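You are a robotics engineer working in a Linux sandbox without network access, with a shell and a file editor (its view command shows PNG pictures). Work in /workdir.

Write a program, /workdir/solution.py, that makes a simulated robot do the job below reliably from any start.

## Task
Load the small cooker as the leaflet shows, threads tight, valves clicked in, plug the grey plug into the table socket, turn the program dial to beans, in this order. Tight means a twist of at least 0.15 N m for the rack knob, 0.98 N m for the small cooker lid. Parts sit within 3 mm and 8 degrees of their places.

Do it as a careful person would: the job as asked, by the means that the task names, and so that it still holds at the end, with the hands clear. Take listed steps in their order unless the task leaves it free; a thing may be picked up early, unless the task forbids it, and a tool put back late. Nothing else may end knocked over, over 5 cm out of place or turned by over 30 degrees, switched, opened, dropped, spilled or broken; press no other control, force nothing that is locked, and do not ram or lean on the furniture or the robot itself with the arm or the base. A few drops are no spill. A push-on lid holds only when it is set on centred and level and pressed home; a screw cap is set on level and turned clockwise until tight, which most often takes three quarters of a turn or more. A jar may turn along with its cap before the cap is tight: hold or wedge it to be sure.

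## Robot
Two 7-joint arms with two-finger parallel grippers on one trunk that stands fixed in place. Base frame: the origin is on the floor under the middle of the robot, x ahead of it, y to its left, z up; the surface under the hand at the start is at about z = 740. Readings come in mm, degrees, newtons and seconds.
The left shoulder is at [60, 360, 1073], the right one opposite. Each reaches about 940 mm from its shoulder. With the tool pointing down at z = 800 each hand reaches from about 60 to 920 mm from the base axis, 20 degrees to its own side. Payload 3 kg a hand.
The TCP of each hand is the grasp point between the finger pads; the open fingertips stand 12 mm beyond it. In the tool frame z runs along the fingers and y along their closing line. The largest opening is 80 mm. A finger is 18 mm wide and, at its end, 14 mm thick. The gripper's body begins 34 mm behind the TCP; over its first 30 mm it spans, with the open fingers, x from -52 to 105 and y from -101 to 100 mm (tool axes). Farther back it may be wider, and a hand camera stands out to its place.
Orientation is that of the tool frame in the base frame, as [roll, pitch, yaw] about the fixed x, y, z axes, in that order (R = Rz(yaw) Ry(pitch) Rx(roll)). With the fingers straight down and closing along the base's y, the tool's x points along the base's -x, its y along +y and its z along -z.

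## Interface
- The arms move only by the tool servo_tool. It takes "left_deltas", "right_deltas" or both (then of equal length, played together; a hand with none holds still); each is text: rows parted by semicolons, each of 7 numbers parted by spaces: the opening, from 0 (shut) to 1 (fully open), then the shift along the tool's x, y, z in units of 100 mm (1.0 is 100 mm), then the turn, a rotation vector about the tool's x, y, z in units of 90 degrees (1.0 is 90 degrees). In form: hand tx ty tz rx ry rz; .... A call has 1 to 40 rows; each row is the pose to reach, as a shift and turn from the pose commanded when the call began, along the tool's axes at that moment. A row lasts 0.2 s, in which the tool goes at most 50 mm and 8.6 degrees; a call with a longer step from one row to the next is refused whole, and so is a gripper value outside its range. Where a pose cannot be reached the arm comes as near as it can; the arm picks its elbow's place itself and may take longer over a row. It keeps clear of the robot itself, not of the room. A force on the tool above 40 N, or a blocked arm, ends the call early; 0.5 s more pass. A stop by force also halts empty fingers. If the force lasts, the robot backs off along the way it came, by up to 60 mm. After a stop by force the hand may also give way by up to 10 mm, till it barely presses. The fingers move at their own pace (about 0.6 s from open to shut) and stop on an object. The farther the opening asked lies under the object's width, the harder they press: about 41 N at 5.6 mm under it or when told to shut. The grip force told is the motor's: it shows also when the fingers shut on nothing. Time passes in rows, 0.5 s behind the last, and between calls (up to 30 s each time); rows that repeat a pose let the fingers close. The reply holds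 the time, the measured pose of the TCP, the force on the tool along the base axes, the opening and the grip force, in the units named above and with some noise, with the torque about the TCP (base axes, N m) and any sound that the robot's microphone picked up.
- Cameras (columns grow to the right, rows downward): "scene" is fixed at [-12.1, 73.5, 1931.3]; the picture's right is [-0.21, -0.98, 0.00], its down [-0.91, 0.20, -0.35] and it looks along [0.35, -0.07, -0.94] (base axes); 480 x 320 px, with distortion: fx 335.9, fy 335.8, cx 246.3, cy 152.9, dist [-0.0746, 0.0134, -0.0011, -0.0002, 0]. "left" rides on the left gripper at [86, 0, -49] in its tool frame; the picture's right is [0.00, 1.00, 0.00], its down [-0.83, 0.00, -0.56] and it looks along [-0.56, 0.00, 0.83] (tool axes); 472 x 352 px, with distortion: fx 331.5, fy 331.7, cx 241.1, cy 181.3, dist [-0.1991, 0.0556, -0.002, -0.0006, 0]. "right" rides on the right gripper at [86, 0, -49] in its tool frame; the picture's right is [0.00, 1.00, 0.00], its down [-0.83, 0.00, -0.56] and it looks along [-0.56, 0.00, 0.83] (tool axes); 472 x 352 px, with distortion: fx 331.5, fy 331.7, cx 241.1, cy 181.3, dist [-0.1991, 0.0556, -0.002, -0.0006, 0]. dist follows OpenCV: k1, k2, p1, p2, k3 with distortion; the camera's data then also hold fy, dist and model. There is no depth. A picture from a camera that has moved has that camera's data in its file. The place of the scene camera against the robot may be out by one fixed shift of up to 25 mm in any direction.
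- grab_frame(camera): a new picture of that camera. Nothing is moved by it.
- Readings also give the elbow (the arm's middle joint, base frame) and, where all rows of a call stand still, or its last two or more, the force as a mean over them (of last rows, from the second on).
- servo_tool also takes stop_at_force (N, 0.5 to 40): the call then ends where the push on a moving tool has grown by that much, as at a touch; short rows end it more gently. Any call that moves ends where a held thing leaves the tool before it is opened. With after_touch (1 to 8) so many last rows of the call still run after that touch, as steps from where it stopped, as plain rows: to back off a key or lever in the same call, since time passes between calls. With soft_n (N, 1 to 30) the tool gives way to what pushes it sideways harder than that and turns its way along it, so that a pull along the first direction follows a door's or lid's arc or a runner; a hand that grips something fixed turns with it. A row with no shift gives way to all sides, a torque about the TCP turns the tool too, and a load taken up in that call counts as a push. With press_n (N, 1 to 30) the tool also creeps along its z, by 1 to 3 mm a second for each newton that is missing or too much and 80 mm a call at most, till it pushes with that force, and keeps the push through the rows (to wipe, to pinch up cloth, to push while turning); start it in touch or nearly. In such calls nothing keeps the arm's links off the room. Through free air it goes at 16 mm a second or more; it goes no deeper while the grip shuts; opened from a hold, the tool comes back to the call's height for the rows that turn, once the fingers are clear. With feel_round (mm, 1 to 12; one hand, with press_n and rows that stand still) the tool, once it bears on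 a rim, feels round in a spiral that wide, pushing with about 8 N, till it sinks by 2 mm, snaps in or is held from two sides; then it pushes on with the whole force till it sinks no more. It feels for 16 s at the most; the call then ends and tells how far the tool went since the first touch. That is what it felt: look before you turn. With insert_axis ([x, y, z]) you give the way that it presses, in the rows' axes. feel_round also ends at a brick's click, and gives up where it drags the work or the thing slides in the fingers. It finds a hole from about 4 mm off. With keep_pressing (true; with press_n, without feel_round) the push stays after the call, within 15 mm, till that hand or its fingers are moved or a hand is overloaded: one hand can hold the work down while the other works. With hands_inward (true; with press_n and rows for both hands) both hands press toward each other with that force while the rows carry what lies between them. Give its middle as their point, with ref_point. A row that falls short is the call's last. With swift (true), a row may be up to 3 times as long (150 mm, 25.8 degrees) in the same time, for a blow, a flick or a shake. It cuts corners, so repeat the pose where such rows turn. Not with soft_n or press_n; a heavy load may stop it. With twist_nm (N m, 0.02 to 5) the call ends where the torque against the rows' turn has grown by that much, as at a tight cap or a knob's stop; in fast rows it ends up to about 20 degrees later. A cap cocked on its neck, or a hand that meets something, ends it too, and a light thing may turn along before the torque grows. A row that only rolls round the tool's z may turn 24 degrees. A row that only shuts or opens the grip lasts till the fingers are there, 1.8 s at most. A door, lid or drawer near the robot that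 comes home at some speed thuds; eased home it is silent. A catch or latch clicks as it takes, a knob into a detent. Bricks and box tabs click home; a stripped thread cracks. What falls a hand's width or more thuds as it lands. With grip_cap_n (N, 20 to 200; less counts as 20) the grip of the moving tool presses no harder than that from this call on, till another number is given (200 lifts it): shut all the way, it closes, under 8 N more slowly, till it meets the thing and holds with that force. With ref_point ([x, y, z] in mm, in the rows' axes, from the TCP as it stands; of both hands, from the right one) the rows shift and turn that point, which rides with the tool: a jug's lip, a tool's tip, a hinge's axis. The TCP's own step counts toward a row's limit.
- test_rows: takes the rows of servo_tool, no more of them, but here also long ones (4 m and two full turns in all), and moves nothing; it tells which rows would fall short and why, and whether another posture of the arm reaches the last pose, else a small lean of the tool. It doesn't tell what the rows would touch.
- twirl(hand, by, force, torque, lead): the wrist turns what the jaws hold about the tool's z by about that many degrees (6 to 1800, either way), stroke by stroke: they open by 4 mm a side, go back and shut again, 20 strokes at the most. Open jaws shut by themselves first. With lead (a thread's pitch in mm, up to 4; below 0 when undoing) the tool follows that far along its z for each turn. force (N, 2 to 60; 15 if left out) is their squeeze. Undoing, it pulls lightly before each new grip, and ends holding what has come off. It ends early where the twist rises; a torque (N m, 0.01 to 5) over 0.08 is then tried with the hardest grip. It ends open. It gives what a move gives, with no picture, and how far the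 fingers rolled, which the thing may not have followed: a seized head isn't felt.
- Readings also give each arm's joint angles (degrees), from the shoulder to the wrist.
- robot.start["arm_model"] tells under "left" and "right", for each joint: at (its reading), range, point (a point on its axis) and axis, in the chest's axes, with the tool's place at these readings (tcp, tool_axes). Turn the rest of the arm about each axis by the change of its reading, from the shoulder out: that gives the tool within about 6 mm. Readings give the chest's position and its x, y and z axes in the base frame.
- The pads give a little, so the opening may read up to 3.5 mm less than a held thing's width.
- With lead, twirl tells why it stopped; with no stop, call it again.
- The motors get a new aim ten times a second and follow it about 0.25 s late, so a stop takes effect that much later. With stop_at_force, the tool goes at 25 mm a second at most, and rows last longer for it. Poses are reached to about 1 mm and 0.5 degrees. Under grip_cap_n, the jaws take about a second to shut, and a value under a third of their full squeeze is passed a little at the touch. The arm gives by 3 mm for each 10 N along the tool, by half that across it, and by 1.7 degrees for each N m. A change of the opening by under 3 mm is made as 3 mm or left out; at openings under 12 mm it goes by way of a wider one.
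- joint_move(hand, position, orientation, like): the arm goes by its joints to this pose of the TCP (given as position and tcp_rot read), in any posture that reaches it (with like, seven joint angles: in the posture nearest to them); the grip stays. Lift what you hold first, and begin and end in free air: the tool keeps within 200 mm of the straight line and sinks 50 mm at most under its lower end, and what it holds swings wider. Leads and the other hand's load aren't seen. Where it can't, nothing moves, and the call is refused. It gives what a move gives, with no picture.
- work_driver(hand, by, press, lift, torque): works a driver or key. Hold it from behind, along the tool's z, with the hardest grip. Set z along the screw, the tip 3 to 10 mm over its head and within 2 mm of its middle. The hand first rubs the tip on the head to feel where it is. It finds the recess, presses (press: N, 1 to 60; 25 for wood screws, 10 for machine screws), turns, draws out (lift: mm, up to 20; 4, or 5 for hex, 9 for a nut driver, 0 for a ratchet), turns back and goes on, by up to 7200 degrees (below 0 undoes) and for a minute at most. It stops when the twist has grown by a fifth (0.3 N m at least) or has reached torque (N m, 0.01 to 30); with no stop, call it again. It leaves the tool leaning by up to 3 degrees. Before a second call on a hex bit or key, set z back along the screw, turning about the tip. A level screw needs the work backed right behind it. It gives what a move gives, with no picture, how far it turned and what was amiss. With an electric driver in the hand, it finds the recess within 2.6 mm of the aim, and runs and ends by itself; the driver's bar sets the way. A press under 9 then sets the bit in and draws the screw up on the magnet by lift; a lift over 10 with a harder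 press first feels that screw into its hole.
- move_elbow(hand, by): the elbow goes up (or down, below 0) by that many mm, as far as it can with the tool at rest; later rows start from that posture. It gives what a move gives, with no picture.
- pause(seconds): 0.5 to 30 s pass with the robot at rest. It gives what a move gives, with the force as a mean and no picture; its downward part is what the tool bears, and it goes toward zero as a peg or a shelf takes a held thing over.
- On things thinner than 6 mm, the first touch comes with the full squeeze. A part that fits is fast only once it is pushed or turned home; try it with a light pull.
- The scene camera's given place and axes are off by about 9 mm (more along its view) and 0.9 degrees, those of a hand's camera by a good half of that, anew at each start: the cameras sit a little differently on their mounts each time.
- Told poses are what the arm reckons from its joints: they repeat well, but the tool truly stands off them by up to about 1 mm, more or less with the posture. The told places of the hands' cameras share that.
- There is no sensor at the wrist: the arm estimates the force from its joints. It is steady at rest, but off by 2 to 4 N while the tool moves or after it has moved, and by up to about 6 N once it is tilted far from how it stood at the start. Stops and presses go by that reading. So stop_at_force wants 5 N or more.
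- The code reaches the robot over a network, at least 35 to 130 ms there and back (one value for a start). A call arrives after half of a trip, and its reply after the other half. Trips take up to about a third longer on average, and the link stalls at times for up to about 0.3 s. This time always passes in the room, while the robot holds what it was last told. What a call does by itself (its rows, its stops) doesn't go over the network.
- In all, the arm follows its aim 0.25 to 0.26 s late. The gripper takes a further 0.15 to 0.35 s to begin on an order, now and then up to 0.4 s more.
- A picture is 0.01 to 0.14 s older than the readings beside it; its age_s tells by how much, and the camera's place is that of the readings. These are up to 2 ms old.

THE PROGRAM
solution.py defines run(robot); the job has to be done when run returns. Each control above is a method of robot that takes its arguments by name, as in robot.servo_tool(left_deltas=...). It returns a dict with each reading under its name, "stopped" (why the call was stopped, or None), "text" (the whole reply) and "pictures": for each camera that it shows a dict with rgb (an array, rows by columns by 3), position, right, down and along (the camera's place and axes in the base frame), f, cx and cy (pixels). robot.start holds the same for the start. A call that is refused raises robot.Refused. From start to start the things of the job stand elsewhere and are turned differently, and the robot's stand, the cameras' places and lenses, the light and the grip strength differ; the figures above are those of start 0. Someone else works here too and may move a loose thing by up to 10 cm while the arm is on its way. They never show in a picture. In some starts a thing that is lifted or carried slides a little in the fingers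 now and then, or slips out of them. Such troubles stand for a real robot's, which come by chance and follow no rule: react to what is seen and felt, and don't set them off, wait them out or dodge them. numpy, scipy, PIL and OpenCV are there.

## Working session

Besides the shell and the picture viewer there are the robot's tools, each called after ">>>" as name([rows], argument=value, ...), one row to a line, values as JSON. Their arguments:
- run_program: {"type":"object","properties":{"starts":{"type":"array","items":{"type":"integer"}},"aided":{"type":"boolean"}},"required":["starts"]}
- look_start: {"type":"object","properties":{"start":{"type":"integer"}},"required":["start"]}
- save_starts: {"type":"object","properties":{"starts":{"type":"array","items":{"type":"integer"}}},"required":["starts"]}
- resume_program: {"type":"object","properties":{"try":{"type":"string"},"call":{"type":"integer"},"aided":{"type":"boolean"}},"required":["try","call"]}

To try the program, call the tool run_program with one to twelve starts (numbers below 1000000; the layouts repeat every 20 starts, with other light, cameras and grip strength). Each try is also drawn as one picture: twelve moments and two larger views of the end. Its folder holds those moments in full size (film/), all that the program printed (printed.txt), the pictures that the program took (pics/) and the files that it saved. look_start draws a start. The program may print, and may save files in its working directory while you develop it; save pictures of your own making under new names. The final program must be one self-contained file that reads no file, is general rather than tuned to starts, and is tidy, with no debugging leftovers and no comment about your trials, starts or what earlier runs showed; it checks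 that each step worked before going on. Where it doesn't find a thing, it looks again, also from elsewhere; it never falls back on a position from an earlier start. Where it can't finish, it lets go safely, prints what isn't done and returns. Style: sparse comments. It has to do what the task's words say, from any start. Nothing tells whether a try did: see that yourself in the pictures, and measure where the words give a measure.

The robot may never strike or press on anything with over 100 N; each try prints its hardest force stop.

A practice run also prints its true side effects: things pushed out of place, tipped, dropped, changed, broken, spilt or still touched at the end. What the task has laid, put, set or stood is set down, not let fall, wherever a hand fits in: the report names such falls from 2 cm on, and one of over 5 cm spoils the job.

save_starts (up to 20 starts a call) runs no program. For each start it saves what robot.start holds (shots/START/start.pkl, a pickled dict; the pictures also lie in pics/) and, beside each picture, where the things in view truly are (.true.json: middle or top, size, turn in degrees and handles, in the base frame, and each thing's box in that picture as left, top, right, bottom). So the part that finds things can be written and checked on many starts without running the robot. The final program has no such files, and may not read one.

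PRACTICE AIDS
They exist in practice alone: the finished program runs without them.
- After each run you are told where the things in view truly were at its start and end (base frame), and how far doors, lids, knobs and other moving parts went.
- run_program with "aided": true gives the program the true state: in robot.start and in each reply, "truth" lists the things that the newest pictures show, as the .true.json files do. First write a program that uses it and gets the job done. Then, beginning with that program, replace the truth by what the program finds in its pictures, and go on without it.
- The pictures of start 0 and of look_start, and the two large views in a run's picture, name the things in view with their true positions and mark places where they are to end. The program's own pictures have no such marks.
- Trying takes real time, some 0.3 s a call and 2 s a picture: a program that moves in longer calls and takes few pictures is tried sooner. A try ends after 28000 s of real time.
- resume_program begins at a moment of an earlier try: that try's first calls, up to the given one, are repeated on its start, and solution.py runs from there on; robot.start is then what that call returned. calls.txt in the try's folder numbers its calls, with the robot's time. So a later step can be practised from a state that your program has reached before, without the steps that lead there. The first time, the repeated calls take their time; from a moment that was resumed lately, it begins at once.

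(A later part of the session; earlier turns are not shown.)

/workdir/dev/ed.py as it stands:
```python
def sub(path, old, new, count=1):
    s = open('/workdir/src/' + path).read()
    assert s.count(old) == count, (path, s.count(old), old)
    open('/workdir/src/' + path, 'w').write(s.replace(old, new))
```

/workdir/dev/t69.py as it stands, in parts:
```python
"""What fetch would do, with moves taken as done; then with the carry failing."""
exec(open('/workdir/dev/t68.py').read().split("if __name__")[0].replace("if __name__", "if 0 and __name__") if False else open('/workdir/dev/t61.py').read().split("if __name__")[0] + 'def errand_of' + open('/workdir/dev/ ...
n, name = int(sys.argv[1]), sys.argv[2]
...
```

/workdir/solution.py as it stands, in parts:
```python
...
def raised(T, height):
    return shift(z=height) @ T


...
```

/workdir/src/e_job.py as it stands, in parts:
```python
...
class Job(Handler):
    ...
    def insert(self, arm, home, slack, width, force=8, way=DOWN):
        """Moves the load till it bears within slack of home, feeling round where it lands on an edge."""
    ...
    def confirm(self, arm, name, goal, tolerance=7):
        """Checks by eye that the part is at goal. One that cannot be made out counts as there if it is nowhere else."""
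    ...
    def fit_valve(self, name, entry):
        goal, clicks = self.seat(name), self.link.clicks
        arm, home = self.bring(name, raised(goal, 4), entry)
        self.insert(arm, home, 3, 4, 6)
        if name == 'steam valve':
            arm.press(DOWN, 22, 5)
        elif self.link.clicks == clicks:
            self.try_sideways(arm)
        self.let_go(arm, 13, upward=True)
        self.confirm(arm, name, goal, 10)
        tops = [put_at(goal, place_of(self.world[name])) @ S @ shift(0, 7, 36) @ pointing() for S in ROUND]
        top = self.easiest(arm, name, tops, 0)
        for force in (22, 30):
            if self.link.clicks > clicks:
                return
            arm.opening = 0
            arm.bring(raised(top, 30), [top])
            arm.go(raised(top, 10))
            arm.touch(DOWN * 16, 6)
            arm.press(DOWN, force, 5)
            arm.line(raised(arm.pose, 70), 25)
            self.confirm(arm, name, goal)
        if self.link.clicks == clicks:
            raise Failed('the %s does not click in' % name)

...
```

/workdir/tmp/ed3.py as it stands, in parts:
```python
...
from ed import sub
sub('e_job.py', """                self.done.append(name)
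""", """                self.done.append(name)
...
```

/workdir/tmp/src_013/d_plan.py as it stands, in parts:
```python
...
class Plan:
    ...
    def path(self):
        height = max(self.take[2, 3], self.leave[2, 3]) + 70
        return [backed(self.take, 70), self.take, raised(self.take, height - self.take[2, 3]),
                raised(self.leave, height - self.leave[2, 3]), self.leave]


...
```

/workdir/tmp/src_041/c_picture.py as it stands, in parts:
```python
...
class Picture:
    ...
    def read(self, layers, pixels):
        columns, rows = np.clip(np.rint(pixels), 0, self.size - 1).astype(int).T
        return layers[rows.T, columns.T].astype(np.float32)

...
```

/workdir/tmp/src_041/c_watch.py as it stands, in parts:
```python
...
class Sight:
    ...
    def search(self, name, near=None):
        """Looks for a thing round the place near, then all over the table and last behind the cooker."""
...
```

>>> run_program(starts=[1240,1223,1225,1260], aided=true)

```text
start 1240: the program ran to its end; ended at 1057 s after 503 calls; force stops 0; side effects: none; picture: runs/042_start1240/film.png
truly, at the start (base frame, mm): small inner pot middle [577.0, 296.0, 810.0], turned -80.0 degrees; pan rack middle [324.0, 284.0, 796.0], turned -93.0 degrees; bean pan middle [578.0, 517.0, 761.0], turned -3.0 degrees; rice pan middle [304.0, 503.0, 761.0], turned -37.0 degrees; drip cup middle [307.0, 119.0, 761.0], turned -65.0 degrees; rice spoon middle [429.0, -496.0, 747.0], turned -98.0 degrees; rack knob middle [299.0, 43.0, 751.0], turned -166.0 degrees; small cooker lid middle [345.0, -289.0, 786.0], turned -54.0 degrees; steam valve middle [242.0, 111.0, 752.0], turned 151.0 degrees; grey plug middle [585.0, -394.0, 752.0], turned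 -90.0 degrees; table socket middle [692.0, -394.0, 787.0], turned -90.0 degrees; program dial middle [363.0, 26.0, 827.0], turned to 0.0 degrees (shut 0.0, open 210.0); small cooker middle [488.0, 24.0, 832.0], turned -90.0 degrees; leaflet middle [778.0, 26.0, 1033.0], turned -90.0 degrees; small cooker cord middle [577.0, -224.0, 748.0]
truly, at the end (base frame, mm): rice spoon middle [426.0, 143.0, 910.0], turned 28.0 degrees; small cooker lid middle [490.0, 26.0, 972.0], turned -90.0 degrees; grey plug middle [670.0, -394.0, 787.0], turned -90.0 degrees; table socket middle [692.0, -394.0, 787.0], turned -90.0 degrees; program dial middle [363.0, 26.0, 827.0], turned to 210.0 degrees (shut 0.0, open 210.0); small cooker middle [488.0, 24.0, 832.0], turned -90.0 degrees; pin block middle [270.0, -9.0, 748.0], turned -90.0 degrees
truly, parts that move: program dial turns from 0 (shut) to 210 (open) degrees: 0 at the start, 0 to 210 on the way, 210 at the end

start 1223: the program ran to its end; ended at 1019 s after 442 calls; force stops 0; side effects: none; picture: runs/042_start1223/film.png
truly, at the start (base frame, mm): small inner pot middle [569.0, 177.0, 810.0], turned -92.0 degrees; pan rack middle [345.0, 138.0, 796.0], turned 83.0 degrees; bean pan middle [644.0, 431.0, 761.0], turned 59.0 degrees; rice pan middle [339.0, 321.0, 761.0], turned 88.0 degrees; drip cup middle [332.0, -34.0, 761.0], turned 170.0 degrees; rice spoon middle [325.0, -646.0, 747.0], turned -96.0 degrees; rack knob middle [213.0, -151.0, 751.0], turned 106.0 degrees; small cooker lid middle [345.0, -439.0, 786.0], turned -54.0 degrees; steam valve middle [338.0, -178.0, 752.0], turned -167.0 degrees; grey plug middle [585.0, -544.0, 752.0], turned -90.0 degrees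; table socket middle [692.0, -544.0, 787.0], turned -90.0 degrees; program dial middle [363.0, -124.0, 827.0], turned to 0.0 degrees (shut 0.0, open 210.0); leaflet middle [778.0, -124.0, 1033.0], turned -90.0 degrees; small cooker cord middle [577.0, -374.0, 748.0]; small cooker middle [488.0, -126.0, 832.0], turned -90.0 degrees
truly, at the end (base frame, mm): drip cup middle [552.0, -242.0, 876.0], turned 28.0 degrees; rice spoon middle [427.0, -7.0, 910.0], turned 28.0 degrees; small cooker lid middle [490.0, -124.0, 972.0], turned -90.0 degrees; steam valve middle [546.0, -160.0, 986.0], turned -136.0 degrees; grey plug middle [670.0, -544.0, 787.0], turned -90.0 degrees; table socket middle [692.0, -544.0, 787.0], turned -90.0 degrees; program dial middle [363.0, -124.0, 827.0], turned to 210.0 degrees (shut 0.0, open 210.0); small cooker middle [488.0, -126.0, 832.0], turned -90.0 degrees
truly, parts that move: program dial turns from 0 (shut) to 210 (open) degrees: 0 at the start, 0 to 210 on the way, 210 at the end

start 1225: the program ran to its end; ended at 873 s after 379 calls; force stops 0; side effects: none; picture: runs/042_start1225/film.png
truly, at the start (base frame, mm): small inner pot middle [752.0, 249.0, 810.0], turned -88.0 degrees; pan rack middle [537.0, 251.0, 796.0], turned -6.0 degrees; bean pan middle [681.0, 486.0, 761.0], turned 138.0 degrees; rice pan middle [409.0, 499.0, 761.0], turned -52.0 degrees; drip cup middle [382.0, 110.0, 761.0], turned 23.0 degrees; rice spoon middle [569.0, -526.0, 747.0], turned -82.0 degrees; rack knob middle [459.0, 124.0, 751.0], turned 70.0 degrees; small cooker lid middle [492.0, -335.0, 786.0], turned -79.0 degrees; steam valve middle [474.0, 44.0, 752.0], turned -30.0 degrees; grey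 plug middle [735.0, -444.0, 752.0], turned -90.0 degrees; table socket middle [842.0, -444.0, 787.0], turned -90.0 degrees; program dial middle [513.0, -24.0, 827.0], turned to 0.0 degrees (shut 0.0, open 210.0); small cooker middle [638.0, -26.0, 832.0], turned -90.0 degrees; leaflet middle [928.0, -24.0, 1033.0], turned -90.0 degrees; small cooker cord middle [727.0, -274.0, 748.0]; pin block middle [420.0, -59.0, 748.0], turned -90.0 degrees
truly, at the end (base frame, mm): rice spoon middle [577.0, 93.0, 910.0], turned 28.0 degrees; small cooker lid middle [640.0, -24.0, 972.0], turned -90.0 degrees; steam valve middle [696.0, -60.0, 986.0], turned 82.0 degrees; grey plug middle [820.0, -444.0, 787.0], turned -90.0 degrees; table socket middle [842.0, -444.0, 787.0], turned -90.0 degrees; program dial middle [513.0, -24.0, 827.0], turned to 210.0 degrees (shut 0.0, open 210.0); small cooker middle [638.0, -26.0, 832.0], turned -90.0 degrees; pin block middle [420.0, -59.0, 748.0], turned -90.0 degrees
truly, parts that move: program dial turns from 0 (shut) to 210 (open) degrees: 0 at the start, 0 to 210 on the way, 210 at the end

start 1260: the program ran to its end; ended at 1271 s after 643 calls; force stops 0; side effects: none; picture: runs/042_start1260/film.png
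truly, at the start (base frame, mm): small inner pot middle [577.0, 296.0, 810.0], turned -80.0 degrees; pan rack middle [324.0, 284.0, 796.0], turned -93.0 degrees; bean pan middle [579.0, 516.0, 761.0], turned -3.0 degrees; rice pan middle [304.0, 503.0, 761.0], turned -37.0 degrees; drip cup middle [307.0, 119.0, 761.0], turned -65.0 degrees; rice spoon middle [429.0, -496.0, 747.0], turned -98.0 degrees; rack knob middle [299.0, 43.0, 751.0], turned -166.0 degrees; small cooker lid middle [345.0, -289.0, 786.0], turned -54.0 degrees; steam valve middle [243.0, 111.0, 752.0], turned 151.0 degrees; float valve middle [430.0, 234.0, 747.0], turned -134.0 degrees; grey plug middle [585.0, -394.0, 752.0], turned -90.0 degrees; table socket middle [691.0, -394.0, 787.0], turned -90.0 degrees; program dial middle [363.0, 26.0, 827.0], turned to 0.0 degrees (shut 0.0, open 210.0); leaflet middle [778.0, 26.0, 1033.0], turned -90.0 degrees; small cooker middle [488.0, 24.0, 832.0], turned -90.0 degrees; small cooker cord middle [576.0, -224.0, 748.0]
truly, at the end (base frame, mm): drip cup middle [552.0, -91.0, 876.0], turned 29.0 degrees; rice spoon middle [426.0, 142.0, 910.0], turned 28.0 degrees; small cooker lid middle [490.0, 26.0, 972.0], turned -89.0 degrees; steam valve middle [546.0, -10.0, 986.0], turned 148.0 degrees; grey plug middle [670.0, -394.0, 787.0], turned -90.0 degrees; table socket middle [691.0, -394.0, 787.0], turned -90.0 degrees; program dial middle [363.0, 25.0, 827.0], turned to 210.0 degrees (shut 0.0, open 210.0); small cooker middle [488.0, 24.0, 832.0], turned -90.0 degrees
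truly, parts that move: program dial turns from 0 (shut) to 210 (open) degrees: 0 at the start, 0 to 210 on the way, 210 at the end
retry pot the pot slipped in the hand
Trying again, as the pot slipped in the hand.
retry float valve the float valve was not found
```

```bash
cd /workdir; for r in 042_start1240 042_start1260 042_start1223 042_start1225; do echo == $r; grep -E "^(PLAN|FAILURE|TAKE|SEARCH|STUDY|END|PLUCK)|other arm" runs/$r/log.txt | cut -c1-150 | awk '!/other arm/ {print} /other arm/ {n++} END {print "other arm:", n}'; done
```

```text
== 042_start1240
PLAN pot left 8.4 [664.5 325.1 862. ] [579.6  49.4 939. ] 0
PLAN rack right 16.2 [325.1 283.3 845. ] [491.2  26.  908. ] 0
PLAN bean pan left 8.4 [579.7 515.8 785.5] [491.5  25.6 908.5] 0
PLAN rice pan left 7.3 [305.  501.2 785.5] [520.  420.  785.5] 28
PLAN rice pan left 9.0 [520.  419.4 785.7] [489.   27.6 908.5] 0
PLAN knob left 10.8 [300.   42.4 757. ] [550. 330. 757.] 30
PLAN knob left 4.0 [550.7 329.8 756.9] [489.4  26.9 920. ] 0
PLAN lid left 10.2 [ 336.2 -296.4  824.5] [ 481.2   18.7 1010.5] 0
PLAN steam valve right 6.0 [244.  110.6 758. ] [546.9 -10.  995.5] 0
PLAN float valve left 5.1 [429.7 232.4 755.1] [519.  300.  755.1] 20
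PLAN float valve left 13.0 [512.5 301.6 755.3] [553.   72.6 997.5] 25
PLAN drip cup right 17.4 [307.2 118.7 781.5] [553.5 -92.6 895.5] 40
PLAN spoon right 6.3 [ 427.2 -496.8  756.1] [ 367.9 -297.9  756.1] 35
PLAN spoon left 20.2 [ 355.8 -285.7  756.2] [422.8 152.  929.6] 20
PLAN plug right 8.6 [ 580.1 -394.6  758. ] [ 662.6 -394.3  792.8] 35
END real 2004 cpu 100
other arm: 
== 042_start1260
PLAN pot left 8.4 [665.  319.9 862. ] [578.6  49.2 939. ] 0
FAILURE the pot slipped in the hand
SEARCH pot [ 567.7  300.3 1053. ]
STUDY pot True mid [740.1 366.8 819.3] lean 0 axis 0 true [740.0, 368.0, 810.0] -122.0 0
PLAN pot left 8.7 [771.4 453.3 862. ] [535.5 104.9 939. ] 0
PLAN rack right 16.2 [323.8 283.2 845. ] [489.6  24.8 908. ] 0
PLAN bean pan left 8.4 [578.5 516.1 785.5] [489.9  24.6 908.5] 0
PLAN rice pan left 7.3 [303.6 501.2 785.5] [520.  420.  785.5] 28
PLAN rice pan left 8.9 [520.4 420.  785.3] [488.9  24.8 908.5] 0
PLAN knob left 13.6 [298.9  42.3 760. ] [550. 330. 760.] 45
PLAN knob left 4.1 [549.5 329.3 757.4] [489.1  23.9 920. ] 0
PLAN lid left 10.2 [ 334.7 -296.3  824.5] [ 480.1   18.2 1010.5] 0
PLAN steam valve right 6.0 [242.9 110.3 758. ] [546.3 -10.4 995.5] 0
PLAN float valve left 5.0 [428.6 232.5 755.1] [519.  300.  755.1] 20
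PLAN float valve left 13.3 [509.4 304.8 755.3] [552.1  72.2 997.5] 25
SEARCH float valve [545.4  65.6 983.3]
FAILURE the float valve was not found
PLAN drip cup right 18.1 [306.2 118.7 781.5] [552.6 -92.9 895.5] 40
PLAN spoon right 6.3 [ 426.4 -496.6  756.1] [ 367.9 -297.9  756.1] 35
PLAN spoon left 20.5 [ 353.9 -286.2  755.7] [421.4 151.5 929.6] 20
PLAN plug right 8.4 [ 579.2 -394.3  758. ] [ 660.7 -394.9  792.8] 35
END real 2279 cpu 110
other arm: 
== 042_start1223
PLAN pot left 9.4 [595.4 264.8 862. ] [513.4 -34.9 939. ] 0
PLAN rack right 12.8 [344.4 138.3 845. ] [ 489.8 -124.   908. ] 0
PLAN bean pan left 11.4 [643.6 430.8 785.5] [ 489.5 -124.6  908.5] 0
TAKE FAILED
PLAN bean pan left 19.4 [651.1 376.5 785.5] [ 489.5 -124.6  908.5] 0
PLAN rice pan right 16.9 [339.  320.4 785.5] [ 489.  -125.1  908.5] 0
PLAN knob left 10.8 [ 212.6 -151.3  757. ] [ 488.8 -125.4  920. ] 0
PLAN lid right 17.1 [ 335.  -445.8  824.5] [510.5 263.1 824.5] 20
PLAN lid left 6.8 [509.8 264.8 823.8] [ 480.3 -130.8 1010.5] 0
PLAN steam valve left 24.4 [ 338.2 -178.7  758. ] [490. 150. 758.] 28
PLAN steam valve left 7.3 [489.2 149.7 758.5] [ 545.9 -159.6  995.9] 0
PLAN float valve left 16.8 [ 260.7 -107.1  755.8] [550.3 -75.5 997.9] 25
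PLAN drip cup left 7.8 [331.9 -34.  774. ] [490. 150. 774.] 0
PLAN drip cup right 25.0 [488.9 150.  779.8] [ 552.8 -241.9  894. ] 30
PLAN spoon right 13.2 [ 304.8 -643.3  756. ] [422.5   3.  929.6] 28
PLAN plug right 6.8 [ 578.8 -543.1  758. ] [ 660.8 -543.9  792.8] 35
END real 1918 cpu 101
other arm: 
== 042_start1225
PLAN pot left 8.3 [753.2 341.1 862. ] [639.3  68.9 939. ] 0
PLAN rack left 9.8 [536.2 252.  845. ] [639.1 -22.9 908. ] 0
PLAN bean pan left 8.7 [681.5 487.5 785.5] [638.  -22.  908.5] 0
TAKE FAILED
PLAN bean pan left 16.8 [629.8 425.6 785.5] [638.  -22.  908.5] 0
PLAN rice pan left 12.5 [409.6 499.1 785.5] [638.4 -21.8 908.5] 0
PLAN knob left 4.6 [458.3 124.8 757. ] [638.8 -21.6 920. ] 0
PLAN lid right 4.4 [ 479.9 -336.2  824.5] [ 629.7  -30.  1010.5] 0
PLAN steam valve right 11.2 [472.9  44.5 758. ] [695.3 -59.4 995.8] 28
PLAN float valve left 12.0 [ 378.  -129.2  755.8] [697.8  25.7 997.8] 35
PLAN drip cup right 13.6 [381.5 111.4 781.5] [ 702.1 -141.5  895.5] 40
PLAN spoon right 7.7 [ 548.2 -528.   756. ] [571.1 103.  929.6] 28
PLAN plug right 7.3 [ 728.2 -442.3  758. ] [ 810.8 -442.8  792.8] 35
END real 1588 cpu 90
other arm: 
```

```bash
cd /workdir; grep -h "^END" runs/02[89]*/log.txt | head -12; awk '/^STEP float/,/^STEP drip/' runs/042_start1260/log.txt | grep -v "^#.* test" | cut -c1-250 | sed -n 22,60p; uptime; nproc
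```

```text
END real 634 cpu 99
END real 608 cpu 93
END real 757 cpu 107
END real 643 cpu 102
END real 598 cpu 100
END real 469 cpu 82
END real 1786 cpu 204
END real 1592 cpu 153
END real 1213 cpu 150
END real 1568 cpu 140
END real 1554 cpu 200
END real 1243 cpu 147
   REFIT float valve True rate 0.82 share 1.00 moved [-1.1  0.2  0. ] at [530.3 304.4 746. ] err [-1.7 -0.1 -1. ] yaw 177.8/88 tilt 90.1/91
#376 t855 servo_ l  p[494.7, 305.5, 784.1] r[-179.9, -25.0, -1.8] F[1.0, 0.8, 1.1] M[-0.36, -0.04, 0.06] gap 32.5 q[-41, 28, 37, 141, -130, 14, -65] 
#377 t858 servo_ l {'stop_at_force': 9} p[508.0, 305.0, 755.9] r[179.7, -25.3, -2.2] F[-0.6, 1.3, 0.2] M[-0.51, -0.28, 0.03] gap 32.5 q[-40, 35, 36, 137, -134, 17, -64] 
#378 t860 servo_ l {'grip_cap_n': 200} p[508.0, 305.0, 755.9] r[179.7, -25.3, -2.2] F[-0.6, 1.1, 0.0] M[-0.47, -0.3, 0.07] gap 12.4 q[-40, 35, 36, 137, -134, 17, -64] 
#379 t862 servo_ l  p[508.4, 304.4, 815.1] r[179.7, -25.3, -2.2] F[0.0, 1.4, 0.0] M[-0.35, -0.02, -0.15] gap 12.4 q[-39, 23, 34, 141, -123, 9, -70] 
#381 t867 servo_ l  p[553.4, 72.9, 1034.9] r[-179.4, 65.0, 44.7] F[-0.1, 0.4, -1.6] M[-0.1, 0.37, 0.02] gap 12.4 q[-42, 53, 72, 101, 12, 81, -109] 
#382 t868 servo_ l  p[551.7, 72.7, 1009.6] r[179.3, 64.6, 44.0] F[1.1, -1.5, -0.2] M[-0.07, 0.03, -0.14] gap 12.4 q[-41, 54, 70, 102, 11, 78, -110] 
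#383 t870 servo_ l {'stop_at_force': 6} p[551.5, 71.8, 1000.5] r[179.4, 64.6, 44.1] F[0.0, -0.8, 0.1] M[0.06, 0.08, 0.1] gap 12.4 q[-41, 55, 70, 103, 10, 78, -111] stopped in row 6 (left hand): the force on the tool changed by as much as was asked; t
#384 t871 servo_ l  p[551.5, 71.8, 1002.0] r[179.3, 64.5, 44.0] F[0.4, -0.6, -1.8] M[-0.04, 0.03, 0.13] gap 12.4 q[-41, 55, 70, 103, 11, 78, -111] 
#385 t873 servo_ l {'stop_at_force': 5} p[551.6, 71.7, 1002.0] r[179.9, 64.6, 44.4] F[0.0, -0.4, -0.6] M[-0.04, 0.1, 0.08] gap 12.4 q[-41, 55, 70, 102, 10, 78, -111] stopped in row 5 (left hand): the force on the tool changed by as much as was asked;
#386 t874 servo_ l  p[551.6, 71.8, 1002.0] r[180.0, 64.7, 44.9] F[-1.9, -1.9, -0.4] M[-0.05, 0.18, 0.1] gap 12.4 q[-41, 55, 70, 103, 11, 78, -111] 
#387 t875 servo_ l  p[552.4, 72.5, 1001.3] r[178.8, 64.8, 43.8] F[1.0, -0.5, -0.7] M[-0.04, 0.05, -0.03] gap 25.5 q[-41, 55, 70, 103, 11, 77, -111] 
#388 t877 servo_ l  p[551.9, 72.0, 1071.4] r[178.9, 64.8, 43.9] F[0.4, -0.5, -3.0] M[-0.04, 0.28, -0.05] gap 25.5 q[-44, 51, 75, 100, 14, 82, -107] 
   look 389_float l
   REFIT float valve True rate 0.65 share 0.69 moved [-9.8 -6.7  3. ] at [535.7  59.  974.5] err [-10.3  -7.   -3.5] yaw -92.0/90 tilt 0.0/0
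#391 t880 servo_ l  p[552.7, 76.5, 1114.3] r[180.0, -9.0, 59.9] F[-0.6, 1.4, 0.9] M[-0.39, -0.11, -0.07] gap 80.0 q[-39, 8, 75, 109, -17, 70, -78] 
   look 392_float l
#394 t884 servo_ l  p[556.1, 59.4, 1114.5] r[-179.9, -8.6, -30.1] F[0.1, 0.7, 0.2] M[-0.31, 0.01, -0.13] gap 80.0 q[-33, -2, 64, 115, 2, 57, -180] 
   look 395_float l
   REFIT float valve False rate 0.03 share 0.70 moved [0. 0. 0.] at [545.4  65.7 971.5] err [-0.6 -0.3 -6.5] yaw -90.5/90 tilt 0.0/0
SEARCH float valve [545.4  65.6 983.3]
#397 t887 servo_ l  p[555.1, 59.6, 1075.0] r[-180.0, -24.1, -29.9] F[-1.1, -0.5, 0.2] M[-0.07, -0.08, 0.05] gap 80.0 q[-33, -10, 64, 131, 15, 30, -189] 
   look 398_float l
#400 t890 servo_ l  p[669.0, 137.2, 1039.3] r[-179.9, 0.8, 30.0] F[-1.1, 1.0, -0.5] M[-0.19, -0.06, -0.15] gap 80.0 q[-24, 28, 52, 96, -24, 68, -116] 
   look 401_float l
   LOCATE float valve 0.00 
#403 t895 servo_ l  p[479.3, 97.3, 1186.3] r[179.9, -29.0, 140.0] F[0.6, 2.8, -0.4] M[-0.15, 0.24, 0.07] gap 80.0 q[-8, 11, 47, 89, -9, 113, -1] 
   look 404_float l
#406 t898 servo_ l  p[481.1, 144.7, 1194.7] r[180.0, -4.2, -169.8] F[0.8, 1.2, 0.3] M[-0.15, 0.16, 0.12] gap 80.0 q[-20, -19, 40, 115, 14, 84, 26] 
   look 407_float l
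#409 t901 servo_ l  p[483.7, 445.4, 1197.9] r[-179.7, -0.7, 170.0] F[0.4, 2.4, 1.9] M[-0.44, 0.03, -0.04] gap 80.0 q[-28, -23, 14, 123, 5, 80, -26] 
#410 t902 servo_ l  p[484.2, 444.8, 1200.0] r[179.9, -1.1, 170.0] F[0.8, 2.0, 0.8] M[-0.33, 0.24, -0.1] gap 80.0 q[-28, -23, 14, 123, 5, 81, -26] 
   look 411_float l
#413 t904 servo_ l  p[483.8, 460.1, 1181.2] r[179.9, -34.3, 179.9] F[1.2, 1.1, -0.6] M[-0.14, 0.19, 0.05] gap 80.0 q[-28, 0, 18, 100, -6, 113, -11] 
   look 414_float l
   LOCATE float valve 0.00 
#416 t908 servo_ l  p[400.4, 599.7, 1149.5] r[-179.7, 0.2, -145.1] F[-0.2, 1.6, 2.0] M[-0.31, 0.0, -0.11] gap 80.0 q[-41, -26, 5, 133, 3, 72, -3] 
#418 t911 servo_ r  p[479.3, -96.8, 1185.4] r[179.8, -28.9, -139.8] F[-1.5, -0.8, -0.2] M[0.2, 0.02, 0.05] gap 79.6 q[20, 8, 15, 89, -5, 112, -6] 
   look 419_float r
 13:45:16 up 19:40,  0 users,  load average: 0.00, 0.03, 0.09
2
```

```bash
cd /workdir; awk '/^STEP float/,/^STEP drip/' runs/042_start1260/log.txt | grep -v "^#.* test" | cut -c1-330 | tail -14; cat dev/ends.py; python dev/ends.py runs/042_start1240 runs/042_start1260 runs/042_start1223 runs/042_start1225
```

```text
   look 471_float r
#473 t986 servo_ r  p[484.8, -190.2, 1023.2] r[179.9, 1.1, -150.3] F[1.3, -0.4, -0.2] M[-0.1, 0.29, 0.23] gap 79.6 q[12, -13, 10, 140, 3, 51, -10] 
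   look 474_float r
   LOCATE float valve 0.00 
FAILURE the float valve was not found
#476 t991 servo_ l  p[542.4, 72.3, 1035.9] r[179.9, 0.2, -150.4] F[0.3, 0.3, -0.2] M[-0.11, -0.17, -0.06] gap 0.0 q[-27, 8, 60, 118, -9, 58, 67] 
#477 t992 servo_ l  p[542.4, 72.7, 1037.5] r[179.9, 0.2, -150.3] F[0.4, 0.2, -0.7] M[-0.13, -0.12, -0.07] gap 0.0 q[-27, 8, 60, 118, -9, 58, 67] 
#478 t993 servo_ l  p[541.9, 71.3, 1017.7] r[-180.0, -0.3, -150.8] F[0.0, 1.3, 0.7] M[-0.14, 0.05, -0.05] gap 0.0 q[-26, 11, 59, 119, -11, 56, 68] 
#479 t995 servo_ l {'stop_at_force': 6} p[542.0, 71.5, 1013.2] r[-180.0, -0.3, -150.8] F[-0.1, 0.9, 0.8] M[-0.12, 0.08, -0.08] gap 0.0 q[-26, 11, 58, 120, -11, 55, 68] stopped in row 5 (left hand): the force on the tool changed by as much as was asked; the commanded pose now lies on the row's line, as far along as the tool got
#480 t996 servo_ l {'press_n': 22} p[542.5, 71.0, 1007.5] r[-179.9, 0.0, -150.8] F[-5.1, 5.9, 20.7] M[-0.13, 0.11, -0.04] gap 0.0 q[-25, 12, 58, 120, -12, 54, 69] heard: snap
#481 t998 servo_ l  p[542.1, 70.6, 1069.1] r[180.0, -0.3, -150.8] F[-1.1, 0.4, -0.5] M[-0.15, -0.18, -0.11] gap 0.0 q[-27, 5, 59, 116, -5, 62, 64] 
   look 482_float l
   REFIT float valve True rate 0.51 share 0.69 moved [ 0.1 -0.1  1.3] at [545.6  65.5 972.8] err [-0.4 -0.5  0.8] yaw -91.1/90 tilt 0.0/0
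STEP drip cup real 1788 cpu 97
import sys, glob, json, cv2, numpy as np, re
T=np.array
def rows(run):
    P=[]
    for f in sorted(glob.glob(run+'/pics/*_[lr]*.png'),key=lambda f:int(f.split('/')[-1].split('_')[0])):
        j=json.load(open(f[:-4]+'.json')); P.append((f,T(j['position']),T(j['along'])))
    return P
def hit(p,z): return p[1]+p[2]*(z-p[1][2])/p[2][2]
L=[]
for run in sys.argv[1:]:
    P=rows(run)
    top=[p for p in P if p[2][2]<-.995 and abs(p[1][2]-1215)<12]
    C=top[-1][1]
    i=max(k for k,p in enumerate(P) if p is top[-1])
    def last(target,dmax,n=-1):
        c=[p for p in P[i+1:] if np.linalg.norm(np.cross(target-p[1],p[2]))<dmax and np.linalg.norm(target-p[1])<330]
        return c[n] if c else P[-1]
    pick=[top[-1], last(T([C[0]+56,C[1]+41,984]),45), last(T([C[0]+63,C[1]-117,876]),45), last(T([C[0]-63,C[1]+118,910]),12), P[-1]]
    ims=[]
    for p in pick:
        im=cv2.imread(p[0])[::-1,::-1]; im=cv2.resize((255*(im/255.)**.75).astype(np.uint8),(354,264),interpolation=cv2.INTER_AREA)
        cv2.putText(im,run[-4:]+' '+p[0].split('/')[-1][:-4],(3,12),0,.45,(0,255,255),1); ims.append(im)
    L.append(np.hstack(ims))
cv2.imwrite('/workdir/tmp/m.png',np.vstack(L))
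```

View /workdir/tmp/m.png

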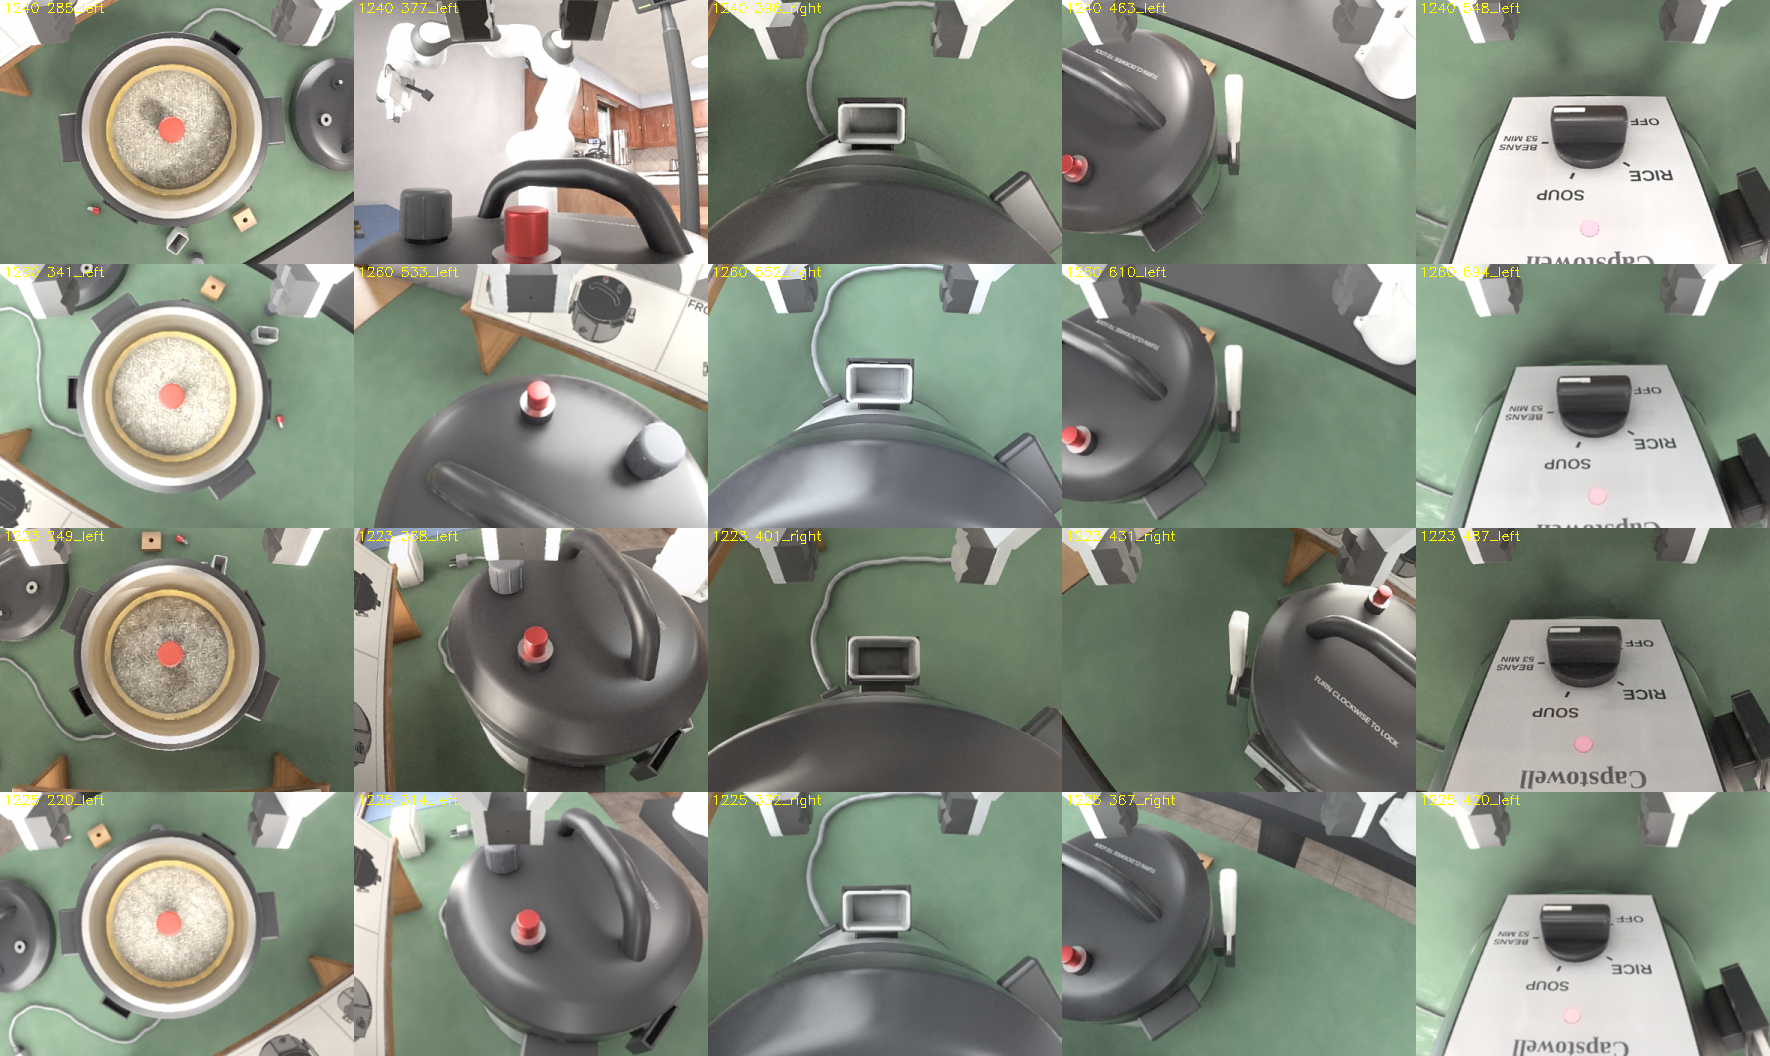

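```bash
cd /workdir; python - <<'EOF'
import glob, re
for f in sorted(glob.glob('/workdir/runs/02[5-9]*/log.txt') + glob.glob('/workdir/runs/04[2]*/log.txt')):
    t = open(f, errors='ignore').read()
    if 'STEP float' not in t: continue
    s = t.split('STEP float')[1].split('STEP drip')[0].split('\n'); out = []
    for l in s:
        if 'heard: snap' in l or 'heard: click' in l: out.append('SNAP')
        m = re.search(r'REFIT float valve (\w+) rate (\S+) .*moved \[(.*?)\] at \[(.*?)\](?: err \[(.*?)\])?', l)
        if m and float(m.group(4).split()[2]) > 900: out.append('%s %s dz%s e%s' % (m.group(1)[0], m.group(2), m.group(3).split()[2], (m.group(5) or '').split()))
    print(f.split('/')[-2], out)
EOF
grep -n "AFLOAT\|^FLAT\|^SETTLED" src/c_*.py | head -5; sed -n '/^def snapped/,/^def /p' src/c_sight.py
```

```text
025_start101 ["T 0.44 dz0.3 e['1.5', '1.2', '-1.9']", 'SNAP', "T 0.71 dz1.7 e['-0.6', '-0.9', '1.5']"]
025_start85 ["F 0.12 dz0. e['-0.5', '0.5', '-5.5']", "F 0.08 dz0. e['-0.5', '0.5', '-5.5']", 'SNAP', "T 0.46 dz1.1 e['-1.', '1.3', '1.6']"]
025_start86 ["T 0.67 dz6.2 e['3.3', '1.6', '2.2']", 'SNAP', "T 0.48 dz6.7 e['4.5', '2.4', '6.7']", "T 0.53 dz1.8 e['1.3', '-0.1', '1.8']"]
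025_start87 ['SNAP', "T 0.64 dz1. e['0.1', '-0.8', '0.4']"]
025_start90 ["T 0.38 dz3. e['3.1', '3.9', '-1.6']", 'SNAP', "T 0.69 dz0.7 e['0.9', '0.3', '1.1']"]
025_start94 ["T 0.33 dz11.4 e['10.1', '-1.4', '5.1']", "T 0.55 dz7. e['-1.', '-0.9', '0.7']", 'SNAP', "T 0.68 dz1.4 e['-1.', '-1.6', '1.1']"]
025_start95 ["T 0.42 dz2.6 e['-5.4', '-5.3', '-4.']", 'SNAP', "T 0.68 dz1.9 e['0.5', '-1.6', '1.3']"]
025_start97 ["T 0.49 dz4.7 e['1.4', '-2.9', '-2.5']", 'SNAP', "T 0.63 dz0.3 e['-0.', '-0.3', '0.1']"]
025_start98 ["T 0.43 dz0.7 e['3.3', '2.3', '-2.3']", 'SNAP', "T 0.68 dz0.9 e['1.4', '1.1', '0.9']"]
026_start1 ["T 0.23 dz1.9 e['0.1', '1.4', '-3.5']", 'SNAP', "T 0.70 dz1. e['-0.7', '0.7', '0.6']"]
026_start4 ["T 0.57 dz0.1 e['-0.6', '-1.1', '-5.7']", 'SNAP', "T 0.78 dz-0.1 e['0.1', '1.5', '0.1']"]
026_start7 ["F 0.00 dz0. e['24.3', '21.5', '6.5']", "F 0.00 dz0. e['24.3', '21.', '6.5']", "F 0.00 dz0. e['24.4', '21.1', '6.5']", "F 0.00 dz0. e['24.', '21.9', '6.5']"]
027_start11 ["T 0.71 dz0.4 e['-0.8', '-1.4', '-2.8']", 'SNAP', "T 0.38 dz1.2 e['-0.2', '-0.3', '0.9']"]
027_start12 ["T 0.61 dz2.5 e['-3.2', '-5.', '-4.7']", 'SNAP', "T 0.68 dz0.9 e['0.9', '0.5', '0.7']"]
027_start9 ["F 0.00 dz0. e['-241.9', '107.8', '236.5']", "F 0.00 dz0. e['-241.8', '107.6', '236.5']", "F 0.00 dz0. e['-241.8', '107.9', '236.5']", "F 0.00 dz0. e['-241.8', '107.9', '236.5']"]
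029_start16 ["F 0.00 dz0. e['-114.4', '-46.8', '236.7']", "F 0.00 dz0. e['-114.2', '-46.7', '236.7']", "F 0.00 dz0. e['-114.3', '-46.9', '236.7']", "F 0.00 dz0. e['-114.5', '-46.9', '236.7']"]
029_start17 ["F 0.01 dz0. e['48.7', '-2.1', '-0.1']"]
029_start18 ["F 0.00 dz0. e['16.2', '9.8', '2.7']", "T 0.32 dz-0.5 e['2.1', '2.5', '2.2']", "F 0.21 dz0. e['1.1', '2.5', '3.2']", "T 0.33 dz-0.3 e['1.8', '2.2', '3.4']", "F 0.00 dz0. e['25.1', '-1.1', '5.4']", "F 0.00 dz0. e['38.3', '8.6', '5.7']"]
029_start19 ["F 0.00 dz0. e['36.8', '38.7', '5.7']", "T 0.34 dz2. e['0.5', '0.3', '-3.3']", 'SNAP', "T 0.68 dz1.8 e['0.5', '-0.4', '1.5']"]
042_start1223 ["T 0.62 dz1.6 e['1.6', '3.6', '-0.5']", 'SNAP', "T 0.67 dz1.9 e['0.', '0.7', '1.8']"]
042_start1225 ["T 0.55 dz3.2 e['0.', '-0.9', '-2.']", 'SNAP', "T 0.69 dz0.7 e['-0.6', '-0.', '0.4']"]
042_start1240 ['SNAP', "T 0.66 dz-0.1 e['2.3', '0.8', '-0.6']"]
042_start1260 ["T 0.65 dz3. e['-10.3', '-7.', '-3.5']", "F 0.03 dz0. e['-0.6', '-0.3', '-6.5']", 'SNAP', "T 0.51 dz1.3 e['-0.4', '-0.5', '0.8']"]
src/c_sight.py:52:SETTLED, FLAT, AFLOAT, TUMBLED = (1, 1, 0, 0, 0, 2), (8, 8, 0, 0, 0, 10), (8, 8, 8, 0, 0, 10), (10, 10, 10, 20, 20, 20)
src/c_sight.py:176:        seeming = {picture: snapped(picture, 'cooker', cooker, empty, span, AFLOAT) for picture in pictures
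src/c_watch.py:192:        seated = self.refit(pictures, name, respun(pictures, name, seat, world), AFLOAT)
def snapped(picture, name, T, world, span, freedom=FLAT):
    """The pose within span of T at which the thing fits the picture best."""
    edges, spots, _ = picture.features(name, T, world)
    steps = [np.linspace(-span, span, 9) if free else [0] for free in freedom[:3]]
    poses = np.array([shift(*step) @ T for step in itertools.product(*steps)])
    blur = span / 8 * picture.scale(place_of(T))
    best = poses[picture.rate(name, edges, spots[::len(spots) // 30 + 1], poses, blur).argmax()]
    return fitted([picture], name, best, world, (2 + 2 * blur, 3, 2), freedom)


def calibrate(pictures, cooker):
```

```bash
cd /workdir; cat > tmp/e.py <<'EOF'
import sys; sys.path.insert(0, '/workdir/dev')
from ed import sub
sub('e_job.py', '''        self.confirm(arm, name, goal, 10)
''', '''        self.confirm(arm, name, raised(goal, 5 * (self.link.clicks == clicks)), 10)
''')
EOF
python tmp/e.py; awk 'length > 120 {print FILENAME": "FNR}' src/*.py; dev/build.sh; cp solution.py tmp/final_043.py; cp -r src tmp/src_043; python -m pyflakes solution.py 2>/dev/null; grep -n "open(\|pickle\|truth\|DEV\b" solution.py
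```

```text
2210 solution.py
```

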